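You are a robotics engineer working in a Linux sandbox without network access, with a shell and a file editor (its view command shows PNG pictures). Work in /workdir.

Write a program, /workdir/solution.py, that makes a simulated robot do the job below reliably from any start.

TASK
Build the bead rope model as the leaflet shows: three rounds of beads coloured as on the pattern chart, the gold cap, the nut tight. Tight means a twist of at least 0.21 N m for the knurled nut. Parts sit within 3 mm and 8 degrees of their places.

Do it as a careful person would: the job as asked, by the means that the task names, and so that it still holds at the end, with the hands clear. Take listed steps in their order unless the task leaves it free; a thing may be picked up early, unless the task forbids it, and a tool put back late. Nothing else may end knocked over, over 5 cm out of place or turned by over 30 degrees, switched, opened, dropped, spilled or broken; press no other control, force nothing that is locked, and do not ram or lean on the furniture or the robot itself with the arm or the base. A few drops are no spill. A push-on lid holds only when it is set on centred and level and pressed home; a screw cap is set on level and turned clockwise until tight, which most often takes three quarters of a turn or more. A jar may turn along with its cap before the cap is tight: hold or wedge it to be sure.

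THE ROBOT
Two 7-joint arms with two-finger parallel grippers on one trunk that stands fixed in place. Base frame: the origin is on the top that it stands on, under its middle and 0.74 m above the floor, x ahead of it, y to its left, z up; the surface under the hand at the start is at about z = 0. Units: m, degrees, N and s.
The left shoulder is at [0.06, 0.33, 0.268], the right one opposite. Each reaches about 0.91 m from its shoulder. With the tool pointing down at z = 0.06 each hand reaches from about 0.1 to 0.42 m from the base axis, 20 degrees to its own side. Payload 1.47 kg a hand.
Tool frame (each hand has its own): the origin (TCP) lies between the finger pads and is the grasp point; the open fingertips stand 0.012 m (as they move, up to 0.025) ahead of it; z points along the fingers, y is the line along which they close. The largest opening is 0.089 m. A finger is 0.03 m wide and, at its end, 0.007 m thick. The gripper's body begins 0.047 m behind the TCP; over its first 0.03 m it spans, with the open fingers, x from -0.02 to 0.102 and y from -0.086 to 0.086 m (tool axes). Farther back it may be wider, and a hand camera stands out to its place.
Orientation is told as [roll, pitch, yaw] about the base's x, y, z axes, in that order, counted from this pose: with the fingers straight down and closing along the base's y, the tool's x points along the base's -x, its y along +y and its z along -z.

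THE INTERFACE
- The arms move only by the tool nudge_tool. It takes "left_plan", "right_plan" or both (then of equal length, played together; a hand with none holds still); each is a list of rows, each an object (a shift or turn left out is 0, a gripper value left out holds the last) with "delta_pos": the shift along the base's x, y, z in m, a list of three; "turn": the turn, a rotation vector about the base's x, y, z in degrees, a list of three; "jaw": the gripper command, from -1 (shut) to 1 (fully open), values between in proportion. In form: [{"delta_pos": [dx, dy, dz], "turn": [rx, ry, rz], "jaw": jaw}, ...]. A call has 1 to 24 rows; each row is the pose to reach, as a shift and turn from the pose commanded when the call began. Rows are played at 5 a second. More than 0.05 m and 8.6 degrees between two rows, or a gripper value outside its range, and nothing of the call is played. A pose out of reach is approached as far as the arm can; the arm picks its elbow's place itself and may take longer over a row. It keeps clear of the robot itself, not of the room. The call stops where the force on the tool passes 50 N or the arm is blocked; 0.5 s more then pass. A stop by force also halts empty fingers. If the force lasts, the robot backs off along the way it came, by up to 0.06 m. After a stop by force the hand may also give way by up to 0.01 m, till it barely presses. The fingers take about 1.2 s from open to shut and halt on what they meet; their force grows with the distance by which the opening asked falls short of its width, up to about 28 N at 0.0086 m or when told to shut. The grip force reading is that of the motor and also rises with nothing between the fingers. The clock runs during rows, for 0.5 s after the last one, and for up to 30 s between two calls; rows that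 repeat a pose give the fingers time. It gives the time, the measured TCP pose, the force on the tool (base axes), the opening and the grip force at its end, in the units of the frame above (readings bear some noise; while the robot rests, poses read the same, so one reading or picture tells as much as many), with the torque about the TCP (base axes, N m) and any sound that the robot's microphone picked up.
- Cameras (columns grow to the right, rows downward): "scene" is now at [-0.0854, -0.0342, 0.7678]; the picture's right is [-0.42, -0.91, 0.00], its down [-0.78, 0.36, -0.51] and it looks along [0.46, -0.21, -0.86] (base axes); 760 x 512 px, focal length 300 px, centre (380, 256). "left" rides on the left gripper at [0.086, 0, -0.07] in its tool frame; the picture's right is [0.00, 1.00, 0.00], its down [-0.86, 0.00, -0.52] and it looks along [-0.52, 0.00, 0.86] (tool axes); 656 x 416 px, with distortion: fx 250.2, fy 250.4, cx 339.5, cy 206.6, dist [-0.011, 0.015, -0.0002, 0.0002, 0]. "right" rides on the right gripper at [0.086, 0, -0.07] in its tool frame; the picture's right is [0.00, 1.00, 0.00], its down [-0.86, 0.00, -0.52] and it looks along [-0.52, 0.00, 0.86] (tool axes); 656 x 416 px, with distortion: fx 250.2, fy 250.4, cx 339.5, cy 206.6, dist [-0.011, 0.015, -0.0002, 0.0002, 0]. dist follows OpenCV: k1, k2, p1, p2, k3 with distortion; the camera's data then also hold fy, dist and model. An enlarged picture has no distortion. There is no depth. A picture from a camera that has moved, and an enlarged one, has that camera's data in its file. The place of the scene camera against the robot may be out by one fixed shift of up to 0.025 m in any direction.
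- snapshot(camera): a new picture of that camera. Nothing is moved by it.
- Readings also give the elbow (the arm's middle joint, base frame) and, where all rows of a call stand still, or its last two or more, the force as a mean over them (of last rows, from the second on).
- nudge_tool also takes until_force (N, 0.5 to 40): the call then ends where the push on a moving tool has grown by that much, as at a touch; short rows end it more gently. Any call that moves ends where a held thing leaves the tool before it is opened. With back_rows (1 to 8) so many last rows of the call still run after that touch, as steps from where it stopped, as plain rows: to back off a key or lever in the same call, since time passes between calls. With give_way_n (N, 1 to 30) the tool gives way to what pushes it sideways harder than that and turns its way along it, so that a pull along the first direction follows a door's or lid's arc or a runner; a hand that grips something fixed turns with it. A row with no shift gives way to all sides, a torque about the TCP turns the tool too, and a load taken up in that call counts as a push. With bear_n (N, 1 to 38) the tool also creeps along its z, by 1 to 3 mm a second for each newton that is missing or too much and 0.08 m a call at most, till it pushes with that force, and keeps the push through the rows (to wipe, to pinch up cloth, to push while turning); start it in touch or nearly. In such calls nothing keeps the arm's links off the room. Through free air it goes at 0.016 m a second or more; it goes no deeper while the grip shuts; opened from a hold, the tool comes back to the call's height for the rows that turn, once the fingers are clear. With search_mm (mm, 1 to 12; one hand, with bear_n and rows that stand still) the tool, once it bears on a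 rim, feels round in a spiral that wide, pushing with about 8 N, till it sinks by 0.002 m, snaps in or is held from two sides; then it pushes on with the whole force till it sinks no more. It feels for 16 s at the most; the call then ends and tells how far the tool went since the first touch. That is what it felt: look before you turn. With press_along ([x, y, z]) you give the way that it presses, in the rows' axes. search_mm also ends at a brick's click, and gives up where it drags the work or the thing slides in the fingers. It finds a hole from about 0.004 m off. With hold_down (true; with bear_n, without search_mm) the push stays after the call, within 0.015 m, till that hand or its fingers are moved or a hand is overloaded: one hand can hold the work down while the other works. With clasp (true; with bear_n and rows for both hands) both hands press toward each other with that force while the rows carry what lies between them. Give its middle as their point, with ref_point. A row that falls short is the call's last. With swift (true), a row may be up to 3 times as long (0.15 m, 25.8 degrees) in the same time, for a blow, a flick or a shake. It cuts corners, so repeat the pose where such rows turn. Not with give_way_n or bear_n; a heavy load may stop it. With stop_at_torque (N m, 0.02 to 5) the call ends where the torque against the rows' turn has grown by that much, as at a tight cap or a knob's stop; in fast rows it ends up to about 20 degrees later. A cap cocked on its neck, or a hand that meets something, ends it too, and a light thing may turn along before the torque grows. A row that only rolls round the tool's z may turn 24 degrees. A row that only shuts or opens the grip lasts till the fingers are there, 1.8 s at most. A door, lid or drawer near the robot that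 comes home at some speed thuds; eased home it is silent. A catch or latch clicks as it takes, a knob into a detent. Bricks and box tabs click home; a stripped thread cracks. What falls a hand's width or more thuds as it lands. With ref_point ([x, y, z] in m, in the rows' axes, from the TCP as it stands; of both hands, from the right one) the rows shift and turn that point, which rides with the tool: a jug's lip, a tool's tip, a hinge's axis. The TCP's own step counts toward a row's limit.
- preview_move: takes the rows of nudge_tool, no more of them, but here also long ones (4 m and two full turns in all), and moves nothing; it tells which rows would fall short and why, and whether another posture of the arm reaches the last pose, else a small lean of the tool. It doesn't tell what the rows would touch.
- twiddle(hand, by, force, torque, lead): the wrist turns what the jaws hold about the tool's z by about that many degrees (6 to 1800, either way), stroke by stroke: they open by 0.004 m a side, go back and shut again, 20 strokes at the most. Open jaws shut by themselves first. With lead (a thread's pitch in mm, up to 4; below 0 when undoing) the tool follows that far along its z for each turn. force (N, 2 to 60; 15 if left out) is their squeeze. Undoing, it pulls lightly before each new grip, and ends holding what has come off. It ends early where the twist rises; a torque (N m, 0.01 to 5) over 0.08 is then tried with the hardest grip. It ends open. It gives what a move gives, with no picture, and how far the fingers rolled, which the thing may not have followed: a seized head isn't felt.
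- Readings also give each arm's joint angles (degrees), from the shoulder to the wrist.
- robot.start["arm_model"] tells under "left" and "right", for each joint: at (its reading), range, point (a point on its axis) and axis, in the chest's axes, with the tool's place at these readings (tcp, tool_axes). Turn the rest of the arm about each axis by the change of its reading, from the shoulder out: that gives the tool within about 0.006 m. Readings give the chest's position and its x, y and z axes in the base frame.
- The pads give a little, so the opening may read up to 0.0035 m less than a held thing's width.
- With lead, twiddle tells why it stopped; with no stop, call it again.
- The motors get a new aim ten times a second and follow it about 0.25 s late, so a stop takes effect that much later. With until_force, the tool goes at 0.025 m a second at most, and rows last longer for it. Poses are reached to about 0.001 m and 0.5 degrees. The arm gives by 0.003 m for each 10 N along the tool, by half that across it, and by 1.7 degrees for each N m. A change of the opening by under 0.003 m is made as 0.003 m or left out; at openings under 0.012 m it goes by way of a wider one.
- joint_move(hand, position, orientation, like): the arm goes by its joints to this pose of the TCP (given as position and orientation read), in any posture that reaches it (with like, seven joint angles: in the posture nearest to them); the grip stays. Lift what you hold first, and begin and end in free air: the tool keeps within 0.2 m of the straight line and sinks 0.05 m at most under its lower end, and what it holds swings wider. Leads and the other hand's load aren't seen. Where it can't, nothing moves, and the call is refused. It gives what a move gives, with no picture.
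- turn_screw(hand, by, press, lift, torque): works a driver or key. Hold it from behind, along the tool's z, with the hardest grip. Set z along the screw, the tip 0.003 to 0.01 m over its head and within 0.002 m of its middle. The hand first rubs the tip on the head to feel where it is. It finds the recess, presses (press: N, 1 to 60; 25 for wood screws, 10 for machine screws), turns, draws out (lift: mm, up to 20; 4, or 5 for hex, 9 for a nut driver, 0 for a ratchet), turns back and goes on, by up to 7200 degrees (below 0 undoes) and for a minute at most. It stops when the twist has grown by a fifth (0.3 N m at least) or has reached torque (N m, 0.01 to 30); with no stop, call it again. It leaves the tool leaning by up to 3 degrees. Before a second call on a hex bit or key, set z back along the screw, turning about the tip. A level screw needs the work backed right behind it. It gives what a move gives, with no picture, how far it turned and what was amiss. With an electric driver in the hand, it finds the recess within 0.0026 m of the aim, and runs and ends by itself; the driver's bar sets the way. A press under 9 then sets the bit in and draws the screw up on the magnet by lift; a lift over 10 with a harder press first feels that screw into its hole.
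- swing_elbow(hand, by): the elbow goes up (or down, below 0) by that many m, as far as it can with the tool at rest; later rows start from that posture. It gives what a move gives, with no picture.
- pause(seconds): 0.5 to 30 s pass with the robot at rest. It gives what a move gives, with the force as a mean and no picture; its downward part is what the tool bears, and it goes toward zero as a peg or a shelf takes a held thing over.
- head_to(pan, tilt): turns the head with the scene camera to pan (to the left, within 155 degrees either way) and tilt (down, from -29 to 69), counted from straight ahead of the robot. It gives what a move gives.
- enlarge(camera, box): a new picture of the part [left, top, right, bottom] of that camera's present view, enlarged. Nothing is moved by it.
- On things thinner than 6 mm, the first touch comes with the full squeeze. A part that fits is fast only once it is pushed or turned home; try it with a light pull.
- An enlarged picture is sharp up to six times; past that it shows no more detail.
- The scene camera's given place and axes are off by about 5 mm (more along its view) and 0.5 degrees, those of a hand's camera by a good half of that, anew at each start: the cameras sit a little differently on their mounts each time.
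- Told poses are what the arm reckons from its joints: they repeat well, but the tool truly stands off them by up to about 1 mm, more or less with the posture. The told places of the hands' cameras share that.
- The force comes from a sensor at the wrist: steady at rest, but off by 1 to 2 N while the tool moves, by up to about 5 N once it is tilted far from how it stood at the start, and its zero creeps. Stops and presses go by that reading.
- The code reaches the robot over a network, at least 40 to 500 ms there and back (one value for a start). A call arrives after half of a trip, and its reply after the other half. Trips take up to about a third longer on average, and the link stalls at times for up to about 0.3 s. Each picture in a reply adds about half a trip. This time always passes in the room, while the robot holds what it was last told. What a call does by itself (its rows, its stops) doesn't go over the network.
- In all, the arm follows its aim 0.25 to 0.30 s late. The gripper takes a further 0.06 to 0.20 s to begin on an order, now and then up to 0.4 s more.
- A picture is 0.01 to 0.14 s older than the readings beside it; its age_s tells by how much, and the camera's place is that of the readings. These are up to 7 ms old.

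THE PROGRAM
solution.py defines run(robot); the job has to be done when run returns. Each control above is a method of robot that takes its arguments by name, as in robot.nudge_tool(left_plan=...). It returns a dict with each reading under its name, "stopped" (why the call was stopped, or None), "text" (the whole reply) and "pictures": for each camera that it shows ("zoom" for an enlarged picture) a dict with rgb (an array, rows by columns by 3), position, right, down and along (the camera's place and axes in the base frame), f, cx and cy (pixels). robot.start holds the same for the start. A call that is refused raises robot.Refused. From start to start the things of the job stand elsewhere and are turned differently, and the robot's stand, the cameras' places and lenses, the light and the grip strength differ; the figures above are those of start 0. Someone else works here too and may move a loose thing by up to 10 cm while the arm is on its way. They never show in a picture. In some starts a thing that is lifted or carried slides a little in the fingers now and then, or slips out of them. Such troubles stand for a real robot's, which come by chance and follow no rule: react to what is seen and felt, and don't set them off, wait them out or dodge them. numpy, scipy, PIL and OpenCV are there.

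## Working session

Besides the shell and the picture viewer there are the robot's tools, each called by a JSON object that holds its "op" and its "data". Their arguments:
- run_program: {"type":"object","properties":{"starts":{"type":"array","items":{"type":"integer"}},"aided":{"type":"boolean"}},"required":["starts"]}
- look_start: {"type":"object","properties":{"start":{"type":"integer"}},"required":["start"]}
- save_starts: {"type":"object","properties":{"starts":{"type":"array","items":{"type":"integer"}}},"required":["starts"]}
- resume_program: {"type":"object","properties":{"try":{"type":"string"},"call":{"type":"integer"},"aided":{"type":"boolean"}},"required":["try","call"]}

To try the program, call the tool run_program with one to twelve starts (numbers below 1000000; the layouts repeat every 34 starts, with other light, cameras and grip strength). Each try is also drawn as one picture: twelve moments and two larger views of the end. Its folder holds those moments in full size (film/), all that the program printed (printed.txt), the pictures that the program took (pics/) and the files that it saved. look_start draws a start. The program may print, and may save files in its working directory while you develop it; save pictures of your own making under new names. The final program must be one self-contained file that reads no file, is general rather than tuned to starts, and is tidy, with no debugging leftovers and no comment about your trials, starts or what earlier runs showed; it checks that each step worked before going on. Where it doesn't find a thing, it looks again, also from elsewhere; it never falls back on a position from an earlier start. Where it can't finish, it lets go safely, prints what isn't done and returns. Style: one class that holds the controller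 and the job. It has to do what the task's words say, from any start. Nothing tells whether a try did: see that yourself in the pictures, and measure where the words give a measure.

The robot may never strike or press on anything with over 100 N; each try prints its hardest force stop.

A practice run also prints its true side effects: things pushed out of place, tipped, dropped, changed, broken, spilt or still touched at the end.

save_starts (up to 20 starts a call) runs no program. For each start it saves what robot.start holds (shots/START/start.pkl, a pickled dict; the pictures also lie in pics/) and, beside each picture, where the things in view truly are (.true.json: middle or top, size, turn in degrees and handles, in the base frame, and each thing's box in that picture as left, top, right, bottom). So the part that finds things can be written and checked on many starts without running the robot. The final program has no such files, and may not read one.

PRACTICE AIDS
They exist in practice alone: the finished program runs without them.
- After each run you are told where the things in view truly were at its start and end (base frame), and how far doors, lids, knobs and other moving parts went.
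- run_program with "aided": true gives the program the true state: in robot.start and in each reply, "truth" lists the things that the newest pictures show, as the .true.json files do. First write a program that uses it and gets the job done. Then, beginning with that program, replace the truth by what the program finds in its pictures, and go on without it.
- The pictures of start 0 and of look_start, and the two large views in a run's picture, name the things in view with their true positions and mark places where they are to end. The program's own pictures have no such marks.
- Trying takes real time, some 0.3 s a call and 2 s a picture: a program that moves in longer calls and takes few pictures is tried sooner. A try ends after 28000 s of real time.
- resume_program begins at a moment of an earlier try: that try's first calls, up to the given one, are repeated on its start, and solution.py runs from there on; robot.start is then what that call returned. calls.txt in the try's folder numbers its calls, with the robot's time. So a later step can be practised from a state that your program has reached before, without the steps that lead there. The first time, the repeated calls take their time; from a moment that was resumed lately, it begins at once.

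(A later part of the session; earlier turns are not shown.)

View /workdir/v/a.png

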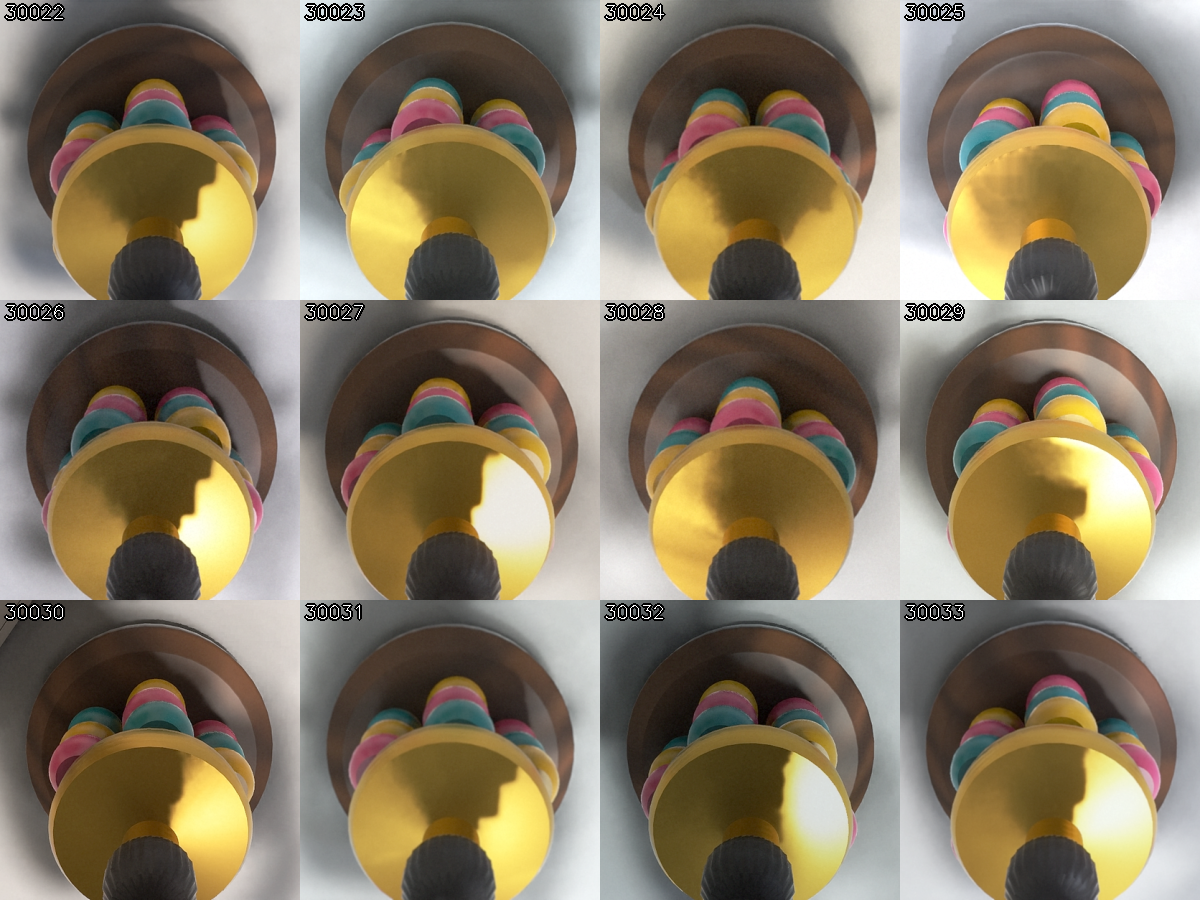

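{"op": "run_program", "data": {"starts": [30034,30035,30036,30037,30038,30039,30040,30041,30042,30043,30044]}}

```text
start 30034: the program ran to its end; ended at 1058 s after 791 calls; force stops 0; side effects: none; picture: runs/055_start30034/film.png
truly, at the start (base frame, m): pin stand middle [0.474, -0.219, 0.068], turned -45.0 degrees; pink model bead middle [0.414, -0.527, 0.011], turned 165.0 degrees; yellow model bead middle [0.612, -0.48, 0.011], turned 30.0 degrees; teal model bead middle [0.58, -0.388, 0.011], turned 144.0 degrees; pink model bead middle [0.255, -0.07, 0.011], turned -6.0 degrees; yellow model bead middle [0.319, -0.211, 0.011], turned -150.0 degrees; teal model bead middle [0.494, -0.391, 0.011], turned -53.0 degrees; teal model bead middle [0.687, -0.559, 0.011], turned -119.0 degrees; pink model bead middle [0.393, -0.374, 0.011], turned -15.0 degrees; yellow model bead middle [0.216, -0.273, 0.011], turned -30.0 degrees; teal model bead middle [0.167, -0.132, 0.011], turned 157.0 degrees; pink model bead middle [0.433, -0.104, 0.011], turned -156.0 degrees; yellow model bead middle [0.563, -0.292, 0.011], turned -179.0 degrees; yellow model bead middle [0.516, -0.498, 0.011], turned 46.0 degrees; teal model bead middle [0.684, -0.275, 0.011], turned -40.0 degrees; pink model bead middle [0.345, -0.32, 0.011], turned -131.0 degrees
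truly, at the end (base frame, m): pin stand middle [0.474, -0.219, 0.068], turned -45.0 degrees; pink model bead middle [0.466, -0.25, 0.081], turned -150.0 degrees; yellow model bead middle [0.465, -0.251, 0.059], turned 88.0 degrees; teal model bead middle [0.466, -0.251, 0.037], turned -173.0 degrees; pink model bead middle [0.482, -0.186, 0.081], turned -34.0 degrees; yellow model bead middle [0.506, -0.21, 0.037], turned -116.0 degrees; teal model bead middle [0.482, -0.187, 0.037], turned -24.0 degrees; teal model bead middle [0.507, -0.211, 0.081], turned -141.0 degrees; pink model bead middle [0.443, -0.227, 0.059], turned 4.0 degrees; yellow model bead middle [0.451, -0.196, 0.081], turned -20.0 degrees; teal model bead middle [0.443, -0.227, 0.081], turned 98.0 degrees; pink model bead middle [0.497, -0.242, 0.037], turned -165.0 degrees; yellow model bead middle [0.442, -0.228, 0.037], turned 113.0 degrees; yellow model bead middle [0.482, -0.187, 0.059], turned 104.0 degrees; teal model bead middle [0.451, -0.196, 0.059], turned -2.0 degrees; pink model bead middle [0.451, -0.196, 0.037], turned -113.0 degrees
The bead rope model is built and its nut is tight: it bore 0.61 N m.

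start 30035: the program ran to its end; ended at 1359 s after 791 calls; force stops 0; side effects: none; picture: runs/055_start30035/film.png
truly, at the start (base frame, m): pin stand middle [0.358, -0.162, 0.068], turned 35.0 degrees; pink model bead middle [0.406, -0.327, 0.011], turned 111.0 degrees; yellow model bead middle [0.208, -0.268, 0.011], turned 36.0 degrees; teal model bead middle [0.508, -0.334, 0.011], turned 19.0 degrees; pink model bead middle [0.152, 0.009, 0.011], turned -56.0 degrees; yellow model bead middle [0.099, -0.156, 0.011], turned -45.0 degrees; teal model bead middle [0.618, -0.408, 0.011], turned -112.0 degrees; teal model bead middle [0.5, -0.405, 0.011], turned -53.0 degrees; pink model bead middle [0.561, -0.179, 0.011], turned -26.0 degrees; yellow model bead middle [0.384, -0.012, 0.011], turned 7.0 degrees; teal model bead middle [0.179, -0.166, 0.011], turned 124.0 degrees; pink model bead middle [0.422, -0.446, 0.011], turned -3.0 degrees; yellow model bead middle [0.487, -0.206, 0.011], turned 37.0 degrees; yellow model bead middle [0.561, -0.5, 0.011], turned -154.0 degrees; teal model bead middle [0.252, 0.132, 0.011], turned -126.0 degrees; pink model bead middle [0.123, -0.099, 0.011], turned -102.0 degrees
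truly, at the end (base frame, m): pin stand middle [0.358, -0.161, 0.068], turned 35.0 degrees; pink model bead middle [0.387, -0.175, 0.037], turned 156.0 degrees; yellow model bead middle [0.327, -0.148, 0.081], turned 49.0 degrees; teal model bead middle [0.355, -0.129, 0.037], turned 58.0 degrees; pink model bead middle [0.354, -0.128, 0.081], turned -103.0 degrees; yellow model bead middle [0.388, -0.176, 0.081], turned 43.0 degrees; teal model bead middle [0.327, -0.148, 0.059], turned -47.0 degrees; teal model bead middle [0.361, -0.194, 0.037], turned -3.0 degrees; pink model bead middle [0.328, -0.148, 0.037], turned 0.0 degrees; yellow model bead middle [0.384, -0.143, 0.037], turned 17.0 degrees; teal model bead middle [0.384, -0.142, 0.081], turned 106.0 degrees; pink model bead middle [0.361, -0.194, 0.081], turned 27.0 degrees; yellow model bead middle [0.33, -0.18, 0.037], turned 52.0 degrees; yellow model bead middle [0.361, -0.193, 0.059], turned -95.0 degrees; teal model bead middle [0.388, -0.176, 0.059], turned -137.0 degrees; pink model bead middle [0.384, -0.142, 0.059], turned -119.0 degrees
The bead rope model is built and its nut is tight: it bore 0.45 N m.

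start 30036: the program ran to its end; ended at 1134 s after 801 calls; force stops 0; side effects: none; picture: runs/055_start30036/film.png
truly, at the start (base frame, m): pin stand middle [0.479, -0.205, 0.068], turned -35.0 degrees; pink model bead middle [0.404, -0.335, 0.011], turned 32.0 degrees; yellow model bead middle [0.659, -0.607, 0.011], turned -66.0 degrees; teal model bead middle [0.581, -0.38, 0.011], turned 121.0 degrees; pink model bead middle [0.059, -0.112, 0.011], turned 176.0 degrees; yellow model bead middle [0.44, -0.036, 0.011], turned -58.0 degrees; teal model bead middle [0.724, -0.52, 0.011], turned -25.0 degrees; teal model bead middle [0.625, -0.251, 0.011], turned -3.0 degrees; pink model bead middle [0.332, -0.268, 0.011], turned 168.0 degrees; yellow model bead middle [0.139, -0.064, 0.011], turned 170.0 degrees; teal model bead middle [0.17, 0.003, 0.011], turned -162.0 degrees; pink model bead middle [0.239, -0.094, 0.011], turned 21.0 degrees; yellow model bead middle [0.27, -0.152, 0.011], turned 146.0 degrees; yellow model bead middle [0.54, -0.48, 0.011], turned -30.0 degrees; teal model bead middle [0.259, -0.328, 0.011], turned -37.0 degrees; pink model bead middle [0.467, -0.384, 0.011], turned 65.0 degrees
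truly, at the end (base frame, m): pin stand middle [0.479, -0.205, 0.068], turned -35.0 degrees; pink model bead middle [0.452, -0.186, 0.037], turned 79.0 degrees; yellow model bead middle [0.452, -0.187, 0.081], turned -18.0 degrees; teal model bead middle [0.476, -0.238, 0.037], turned 169.0 degrees; yellow model bead middle [0.482, -0.173, 0.059], turned -60.0 degrees; teal model bead middle [0.452, -0.186, 0.059], turned 34.0 degrees; teal model bead middle [0.483, -0.172, 0.037], turned 21.0 degrees; pink model bead middle [0.45, -0.22, 0.059], turned 176.0 degrees; pink model bead middle [0.482, -0.173, 0.081], turned 10.0 degrees; yellow model bead middle [0.508, -0.19, 0.037], turned 143.0 degrees; yellow model bead middle [0.476, -0.238, 0.059], turned 18.0 degrees; teal model bead middle [0.45, -0.22, 0.081], turned -27.0 degrees; pink model bead middle [0.508, -0.191, 0.059], turned 94.0 degrees; yellow model bead middle [0.45, -0.219, 0.037], turned 27.0 degrees; teal model bead middle [0.509, -0.191, 0.081], turned 12.0 degrees; pink model bead middle [0.506, -0.225, 0.037], turned 164.0 degrees
The bead rope model is built and its nut is tight: it bore 0.42 N m.

start 30037: the program ran to its end; ended at 1107 s after 751 calls; force stops 0; side effects: none; picture: runs/055_start30037/film.png
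truly, at the start (base frame, m): pin stand middle [0.485, -0.145, 0.068], turned -44.0 degrees; pink model bead middle [0.595, -0.501, 0.011], turned 122.0 degrees; yellow model bead middle [0.516, -0.453, 0.011], turned 165.0 degrees; teal model bead middle [0.636, -0.229, 0.011], turned 40.0 degrees; pink model bead middle [0.267, -0.1, 0.011], turned 133.0 degrees; yellow model bead middle [0.291, -0.155, 0.011], turned 63.0 degrees; teal model bead middle [0.516, -0.532, 0.011], turned 113.0 degrees; teal model bead middle [0.357, -0.116, 0.011], turned -65.0 degrees; pink model bead middle [0.464, -0.497, 0.011], turned 22.0 degrees; yellow model bead middle [0.057, -0.118, 0.011], turned 145.0 degrees; teal model bead middle [0.216, -0.007, 0.011], turned 70.0 degrees; pink model bead middle [0.272, 0.061, 0.011], turned -28.0 degrees; yellow model bead middle [0.513, -0.348, 0.011], turned 53.0 degrees; yellow model bead middle [0.327, -0.44, 0.011], turned -165.0 degrees; teal model bead middle [0.44, -0.252, 0.011], turned 20.0 degrees; pink model bead middle [0.357, -0.257, 0.011], turned -38.0 degrees
truly, at the end (base frame, m): pin stand middle [0.485, -0.145, 0.068], turned -44.0 degrees; pink model bead middle [0.492, -0.113, 0.081], turned -178.0 degrees; yellow model bead middle [0.492, -0.113, 0.059], turned -140.0 degrees; teal model bead middle [0.508, -0.167, 0.059], turned 64.0 degrees; pink model bead middle [0.461, -0.122, 0.037], turned 104.0 degrees; yellow model bead middle [0.516, -0.135, 0.037], turned 77.0 degrees; teal model bead middle [0.516, -0.135, 0.081], turned 134.0 degrees; teal model bead middle [0.493, -0.112, 0.037], turned -69.0 degrees; pink model bead middle [0.517, -0.136, 0.059], turned 84.0 degrees; yellow model bead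 middle [0.508, -0.167, 0.081], turned 60.0 degrees; teal model bead middle [0.452, -0.153, 0.081], turned 27.0 degrees; pink model bead middle [0.454, -0.153, 0.059], turned -74.0 degrees; yellow model bead middle [0.453, -0.154, 0.037], turned 78.0 degrees; yellow model bead middle [0.476, -0.176, 0.059], turned -108.0 degrees; teal model bead middle [0.476, -0.176, 0.037], turned 57.0 degrees; pink model bead middle [0.508, -0.167, 0.037], turned -4.0 degrees
The bead rope model is built and its nut is tight: it bore 0.63 N m.

start 30038: the program ran to its end; ended at 1183 s after 786 calls; force stops 0; side effects: none; picture: runs/055_start30038/film.png
truly, at the start (base frame, m): pin stand middle [0.534, -0.209, 0.068], turned 139.0 degrees; pink model bead middle [0.404, -0.358, 0.011], turned 106.0 degrees; yellow model bead middle [0.647, -0.477, 0.011], turned 130.0 degrees; teal model bead middle [0.598, -0.386, 0.011], turned -131.0 degrees; pink model bead middle [0.395, -0.109, 0.011], turned -126.0 degrees; yellow model bead middle [0.531, -0.407, 0.011], turned -123.0 degrees; teal model bead middle [0.778, -0.465, 0.011], turned -135.0 degrees; teal model bead middle [0.449, -0.064, 0.011], turned -151.0 degrees; pink model bead middle [0.577, -0.486, 0.011], turned -129.0 degrees; yellow model bead middle [0.283, -0.102, 0.011], turned -177.0 degrees; teal model bead middle [0.344, -0.226, 0.011], turned -115.0 degrees; pink model bead middle [0.411, -0.273, 0.011], turned 147.0 degrees; yellow model bead middle [0.339, -0.313, 0.011], turned 108.0 degrees; yellow model bead middle [0.657, -0.363, 0.011], turned 22.0 degrees; teal model bead middle [0.375, -0.057, 0.011], turned -115.0 degrees; pink model bead middle [0.272, -0.377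, 0.011], turned 89.0 degrees
truly, at the end (base frame, m): pin stand middle [0.534, -0.209, 0.068], turned 139.0 degrees; pink model bead middle [0.504, -0.22, 0.059], turned 127.0 degrees; yellow model bead middle [0.559, -0.23, 0.081], turned -105.0 degrees; teal model bead middle [0.541, -0.176, 0.037], turned -90.0 degrees; pink model bead middle [0.566, -0.198, 0.059], turned -87.0 degrees; yellow model bead middle [0.566, -0.198, 0.037], turned -95.0 degrees; teal model bead middle [0.566, -0.198, 0.081], turned 51.0 degrees; teal model bead middle [0.528, -0.241, 0.037], turned -164.0 degrees; pink model bead middle [0.54, -0.177, 0.081], turned -70.0 degrees; yellow model bead middle [0.528, -0.241, 0.059], turned 167.0 degrees; teal model bead middle [0.559, -0.232, 0.059], turned -121.0 degrees; pink model bead middle [0.559, -0.231, 0.037], turned 144.0 degrees; yellow model bead middle [0.541, -0.177, 0.059], turned 142.0 degrees; yellow model bead middle [0.503, -0.219, 0.037], turned 46.0 degrees; teal model bead middle [0.509, -0.188, 0.059], turned -125.0 degrees; pink model bead middle [0.528, -0.241, 0.081], turned 122.0 degrees
The bead rope model is built and its nut is tight: it bore 0.43 N m.

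start 30039: the program ran to its end; ended at 1138 s after 819 calls; force stops 0; side effects: none; picture: runs/055_start30039/film.png
truly, at the start (base frame, m): pin stand middle [0.517, -0.187, 0.068], turned 55.0 degrees; pink model bead middle [0.39, -0.258, 0.011], turned 65.0 degrees; yellow model bead middle [0.593, -0.437, 0.011], turned -55.0 degrees; teal model bead middle [0.735, -0.539, 0.011], turned -36.0 degrees; pink model bead middle [0.235, -0.292, 0.011], turned -5.0 degrees; yellow model bead middle [0.434, -0.091, 0.011], turned 164.0 degrees; teal model bead middle [0.638, -0.358, 0.011], turned 81.0 degrees; teal model bead middle [0.517, -0.581, 0.011], turned -133.0 degrees; pink model bead middle [0.402, -0.374, 0.011], turned 91.0 degrees; yellow model bead middle [0.139, -0.004, 0.011], turned 104.0 degrees; teal model bead middle [0.158, -0.33, 0.011], turned 30.0 degrees; pink model bead middle [0.168, -0.184, 0.011], turned 142.0 degrees; yellow model bead middle [0.462, -0.404, 0.011], turned -79.0 degrees; yellow model bead middle [0.629, -0.495, 0.011], turned 121.0 degrees; teal model bead middle [0.205, -0.141, 0.011], turned -69.0 degrees; pink model bead middle [0.311, -0.156, 0.011], turned 2.0 degrees
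truly, at the end (base frame, m): pin stand middle [0.517, -0.187, 0.068], turned 54.0 degrees; pink model bead middle [0.531, -0.216, 0.037], turned 53.0 degrees; yellow model bead middle [0.537, -0.16, 0.059], turned -21.0 degrees; teal model bead middle [0.485, -0.184, 0.081], turned -152.0 degrees; pink model bead middle [0.536, -0.16, 0.081], turned -154.0 degrees; yellow model bead middle [0.485, -0.184, 0.037], turned 172.0 degrees; teal model bead middle [0.537, -0.16, 0.037], turned 136.0 degrees; teal model bead middle [0.504, -0.157, 0.059], turned -67.0 degrees; pink model bead middle [0.485, -0.183, 0.059], turned 136.0 degrees; yellow model bead middle [0.504, -0.158, 0.081], turned -178.0 degrees; teal model bead middle [0.549, -0.19, 0.081], turned 34.0 degrees; pink model bead middle [0.498, -0.213, 0.081], turned -83.0 degrees; yellow model bead middle [0.55, -0.189, 0.037], turned -24.0 degrees; yellow model bead middle [0.498, -0.214, 0.059], turned 166.0 degrees; teal model bead middle [0.531, -0.216, 0.059], turned -134.0 degrees; pink model bead middle [0.504, -0.157, 0.037], turned 3.0 degrees
The bead rope model is built and its nut is tight: it bore 0.51 N m.

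start 30040: the program ran to its end; ended at 1245 s after 810 calls; force stops 0; side effects: none; picture: runs/055_start30040/film.png
truly, at the start (base frame, m): pin stand middle [0.416, -0.228, 0.068], turned -138.0 degrees; pink model bead middle [0.658, -0.355, 0.011], turned -130.0 degrees; yellow model bead middle [0.615, -0.502, 0.011], turned 144.0 degrees; teal model bead middle [0.48, -0.406, 0.011], turned -33.0 degrees; pink model bead middle [0.269, -0.264, 0.011], turned -91.0 degrees; yellow model bead middle [0.252, 0.01, 0.011], turned -110.0 degrees; teal model bead middle [0.595, -0.606, 0.011], turned 166.0 degrees; teal model bead middle [0.35, -0.381, 0.011], turned -77.0 degrees; pink model bead middle [0.582, -0.333, 0.011], turned 94.0 degrees; yellow model bead middle [0.179, -0.055, 0.011], turned 42.0 degrees; teal model bead middle [0.533, -0.297, 0.011], turned 150.0 degrees; pink model bead middle [0.246, -0.183, 0.011], turned 72.0 degrees; yellow model bead middle [0.2, -0.306, 0.011], turned 48.0 degrees; yellow model bead middle [0.529, -0.181, 0.011], turned -15.0 degrees; teal model bead middle [0.089, -0.118, 0.011], turned 150.0 degrees; pink model bead middle [0.186, -0.114, 0.011], turned -41.0 degrees
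truly, at the end (base frame, m): pin stand middle [0.416, -0.228, 0.068], turned -138.0 degrees; pink model bead middle [0.422, -0.261, 0.081], turned -111.0 degrees; yellow model bead middle [0.423, -0.26, 0.059], turned -165.0 degrees; teal model bead middle [0.423, -0.26, 0.037], turned 6.0 degrees; pink model bead middle [0.447, -0.237, 0.037], turned -100.0 degrees; yellow model bead middle [0.439, -0.206, 0.037], turned -136.0 degrees; teal model bead middle [0.384, -0.218, 0.059], turned -125.0 degrees; teal model bead middle [0.409, -0.196, 0.037], turned -36.0 degrees; pink model bead middle [0.439, -0.206, 0.059], turned 123.0 degrees; yellow model bead middle [0.408, -0.196, 0.059], turned 22.0 degrees; teal model bead middle [0.447, -0.238, 0.059], turned 173.0 degrees; pink model bead middle [0.384, -0.219, 0.037], turned 59.0 degrees; yellow model bead middle [0.384, -0.219, 0.081], turned 48.0 degrees; yellow model bead middle [0.391, -0.251, 0.037], turned -20.0 degrees; teal model bead middle [0.392, -0.25, 0.081], turned -26.0 degrees; pink model bead middle [0.408, -0.196, 0.081], turned -62.0 degrees
The bead rope model is built and its nut is tight: it bore 0.44 N m.

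start 30041: the program ran to its end; ended at 1147 s after 801 calls; force stops 0; side effects: none; picture: runs/055_start30041/film.png
truly, at the start (base frame, m): pin stand middle [0.404, -0.062, 0.068], turned -50.0 degrees; pink model bead middle [0.455, -0.17, 0.011], turned -97.0 degrees; yellow model bead middle [0.396, -0.546, 0.011], turned -66.0 degrees; teal model bead middle [0.535, -0.554, 0.011], turned 60.0 degrees; pink model bead middle [0.06, -0.23, 0.011], turned -49.0 degrees; yellow model bead middle [0.245, 0.0, 0.011], turned -128.0 degrees; teal model bead middle [0.304, -0.227, 0.011], turned -93.0 degrees; teal model bead middle [0.561, -0.303, 0.011], turned 114.0 degrees; pink model bead middle [0.478, -0.401, 0.011], turned -47.0 degrees; yellow model bead middle [0.255, -0.079, 0.011], turned 94.0 degrees; teal model bead middle [0.427, -0.319, 0.011], turned 163.0 degrees; pink model bead middle [0.138, -0.165, 0.011], turned -123.0 degrees; yellow model bead middle [0.482, -0.237, 0.011], turned -41.0 degrees; yellow model bead middle [0.27, -0.282, 0.011], turned 113.0 degrees; teal model bead middle [0.33, -0.161, 0.011], turned -146.0 degrees; pink model bead middle [0.575, -0.418, 0.011], turned 138.0 degrees
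truly, at the end (base frame, m): pin stand middle [0.404, -0.061, 0.068], turned -50.0 degrees; pink model bead middle [0.425, -0.086, 0.037], turned -72.0 degrees; yellow model bead middle [0.382, -0.036, 0.081], turned 12.0 degrees; teal model bead middle [0.371, -0.067, 0.081], turned 6.0 degrees; yellow model bead middle [0.436, -0.055, 0.037], turned -141.0 degrees; teal model bead middle [0.415, -0.031, 0.037], turned -67.0 degrees; teal model bead middle [0.436, -0.054, 0.081], turned -151.0 degrees; pink model bead middle [0.383, -0.036, 0.037], turned 19.0 degrees; yellow model bead middle [0.371, -0.067, 0.037], turned 79.0 degrees; teal model bead middle [0.383, -0.036, 0.059], turned -161.0 degrees; pink model bead middle [0.414, -0.03, 0.081], turned 39.0 degrees; yellow model bead middle [0.415, -0.031, 0.059], turned -6.0 degrees; yellow model bead middle [0.424, -0.086, 0.081], turned 152.0 degrees; teal model bead middle [0.393, -0.092, 0.037], turned -139.0 degrees; pink model bead middle [0.371, -0.067, 0.059], turned -143.0 degrees; teal model bead middle [0.425, -0.086, 0.059], turned -65.0 degrees
Trying again: a part slipped out of the fingers
The bead rope model is built and its nut is tight: it bore 0.40 N m.

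start 30042: the program ran to its end; ended at 1223 s after 832 calls; force stops 0; side effects: none; picture: runs/055_start30042/film.png
truly, at the start (base frame, m): pin stand middle [0.474, -0.219, 0.068], turned -45.0 degrees; pink model bead middle [0.552, -0.323, 0.011], turned -95.0 degrees; yellow model bead middle [0.62, -0.247, 0.011], turned 77.0 degrees; teal model bead middle [0.358, -0.442, 0.011], turned 97.0 degrees; pink model bead middle [0.176, 0.055, 0.011], turned -103.0 degrees; yellow model bead middle [0.4, -0.008, 0.011], turned 106.0 degrees; teal model bead middle [0.565, -0.146, 0.011], turned 127.0 degrees; teal model bead middle [0.475, -0.069, 0.011], turned -142.0 degrees; pink model bead middle [0.697, -0.534, 0.011], turned -158.0 degrees; yellow model bead middle [0.305, 0.068, 0.011], turned -149.0 degrees; teal model bead middle [0.196, -0.286, 0.011], turned -120.0 degrees; pink model bead middle [0.185, -0.098, 0.011], turned -24.0 degrees; yellow model bead middle [0.314, -0.149, 0.011], turned -39.0 degrees; yellow model bead middle [0.634, -0.582, 0.011], turned -57.0 degrees; teal model bead middle [0.371, -0.361, 0.011], turned -22.0 degrees; pink model bead middle [0.584, -0.451, 0.011], turned -143.0 degrees
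truly, at the end (base frame, m): pin stand middle [0.474, -0.219, 0.068], turned -45.0 degrees; pink model bead middle [0.497, -0.243, 0.037], turned -71.0 degrees; yellow model bead middle [0.443, -0.227, 0.037], turned 82.0 degrees; teal model bead middle [0.497, -0.243, 0.059], turned 146.0 degrees; yellow model bead middle [0.466, -0.25, 0.059], turned 99.0 degrees; teal model bead middle [0.451, -0.197, 0.059], turned 25.0 degrees; teal model bead middle [0.465, -0.251, 0.037], turned -126.0 degrees; pink model bead middle [0.483, -0.186, 0.081], turned -116.0 degrees; yellow model bead middle [0.498, -0.242, 0.081], turned -169.0 degrees; teal model bead middle [0.443, -0.227, 0.081], turned -125.0 degrees; pink model bead middle [0.506, -0.211, 0.059], turned -53.0 degrees; yellow model bead middle [0.482, -0.187, 0.059], turned -39.0 degrees; yellow model bead middle [0.451, -0.197, 0.081], turned -32.0 degrees; teal model bead middle [0.482, -0.186, 0.037], turned -6.0 degrees; pink model bead middle [0.442, -0.228, 0.059], turned -118.0 degrees; yellow model bead middle [0.505, -0.211, 0.037], turned -50.0 degrees
The bead rope model is built and its nut is tight: it bore 0.41 N m.

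start 30043: the program ran to its end; ended at 1094 s after 851 calls; force stops 0; side effects: none; picture: runs/055_start30043/film.png
truly, at the start (base frame, m): pin stand middle [0.376, -0.174, 0.068], turned -45.0 degrees; pink model bead middle [0.421, -0.328, 0.011], turned -131.0 degrees; yellow model bead middle [0.224, -0.354, 0.011], turned 7.0 degrees; teal model bead middle [0.592, -0.296, 0.011], turned -138.0 degrees; pink model bead middle [0.149, 0.083, 0.011], turned -49.0 degrees; yellow model bead middle [0.036, 0.123, 0.011], turned -11.0 degrees; teal model bead middle [0.621, -0.385, 0.011], turned 88.0 degrees; teal model bead middle [0.442, -0.041, 0.011], turned 74.0 degrees; pink model bead middle [0.292, -0.318, 0.011], turned -161.0 degrees; yellow model bead middle [0.164, -0.255, 0.011], turned -104.0 degrees; teal model bead middle [0.29, 0.104, 0.011], turned -127.0 degrees; pink model bead middle [0.121, -0.126, 0.011], turned -90.0 degrees; yellow model bead middle [0.491, -0.313, 0.011], turned 52.0 degrees; yellow model bead middle [0.528, -0.482, 0.011], turned 84.0 degrees; teal model bead middle [0.589, -0.151, 0.011], turned 111.0 degrees; pink model bead middle [0.508, -0.131, 0.011], turned -100.0 degrees
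truly, at the end (base frame, m): pin stand middle [0.376, -0.174, 0.068], turned -45.0 degrees; pink model bead middle [0.344, -0.182, 0.059], turned -115.0 degrees; yellow model bead middle [0.353, -0.151, 0.081], turned 52.0 degrees; teal model bead middle [0.399, -0.196, 0.059], turned -102.0 degrees; teal model bead middle [0.344, -0.182, 0.081], turned 110.0 degrees; teal model bead middle [0.368, -0.206, 0.037], turned 55.0 degrees; pink model bead middle [0.407, -0.166, 0.059], turned -117.0 degrees; yellow model bead middle [0.399, -0.196, 0.081], turned -102.0 degrees; teal model bead middle [0.352, -0.152, 0.059], turned -152.0 degrees; pink model bead middle [0.383, -0.142, 0.081], turned -109.0 degrees; yellow model bead middle [0.344, -0.183, 0.037], turned 67.0 degrees; yellow model bead middle [0.384, -0.141, 0.059], turned 142.0 degrees; teal model bead middle [0.384, -0.142, 0.037], turned 127.0 degrees; pink model bead middle [0.399, -0.197, 0.037], turned -71.0 degrees; yellow model bead middle [0.407, -0.165, 0.037], turned -82.0 degrees; teal model bead middle [0.407, -0.166, 0.081], turned 171.0 degrees
The bead rope model is built and its nut is tight: it bore 0.34 N m.

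start 30044: the program ran to its end; ended at 1202 s after 806 calls; force stops 0; side effects: none; picture: runs/055_start30044/film.png
truly, at the start (base frame, m): pin stand middle [0.497, -0.242, 0.068], turned -58.0 degrees; pink model bead middle [0.565, -0.624, 0.011], turned -7.0 degrees; yellow model bead middle [0.696, -0.482, 0.011], turned -88.0 degrees; teal model bead middle [0.688, -0.251, 0.011], turned -63.0 degrees; pink model bead middle [0.276, -0.181, 0.011], turned -162.0 degrees; yellow model bead middle [0.172, -0.064, 0.011], turned 26.0 degrees; teal model bead middle [0.469, -0.466, 0.011], turned -142.0 degrees; teal model bead middle [0.623, -0.545, 0.011], turned -98.0 degrees; pink model bead middle [0.403, -0.578, 0.011], turned 108.0 degrees; yellow model bead middle [0.45, -0.11, 0.011], turned 89.0 degrees; teal model bead middle [0.152, -0.211, 0.011], turned 164.0 degrees; pink model bead middle [0.223, -0.243, 0.011], turned 133.0 degrees; yellow model bead middle [0.538, -0.11, 0.011], turned 38.0 degrees; yellow model bead middle [0.734, -0.389, 0.011], turned 120.0 degrees; teal model bead middle [0.344, -0.284, 0.011], turned -44.0 degrees; pink model bead middle [0.635, -0.358, 0.011], turned -176.0 degrees
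truly, at the end (base frame, m): pin stand middle [0.497, -0.242, 0.068], turned -58.0 degrees; pink model bead middle [0.513, -0.213, 0.081], turned 39.0 degrees; yellow model bead middle [0.515, -0.27, 0.081], turned -34.0 degrees; teal model bead middle [0.481, -0.272, 0.037], turned -56.0 degrees; pink model bead middle [0.464, -0.243, 0.059], turned -169.0 degrees; yellow model bead middle [0.479, -0.215, 0.081], turned 131.0 degrees; teal model bead middle [0.514, -0.271, 0.059], turned -81.0 degrees; teal model bead middle [0.464, -0.244, 0.081], turned -56.0 degrees; pink model bead middle [0.529, -0.242, 0.059], turned 153.0 degrees; yellow model bead middle [0.529, -0.241, 0.037], turned 73.0 degrees; teal model bead middle [0.529, -0.242, 0.081], turned 118.0 degrees; yellow model bead middle [0.464, -0.243, 0.037], turned 30.0 degrees; yellow model bead middle [0.482, -0.272, 0.059], turned 161.0 degrees; teal model bead middle [0.512, -0.213, 0.037], turned -33.0 degrees; pink model bead middle [0.48, -0.215, 0.037], turned -150.0 degrees; yellow model bead middle [0.511, -0.213, 0.059], turned 1.0 degrees
The bead rope model is built and its nut is tight: it bore 0.55 N m.
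```

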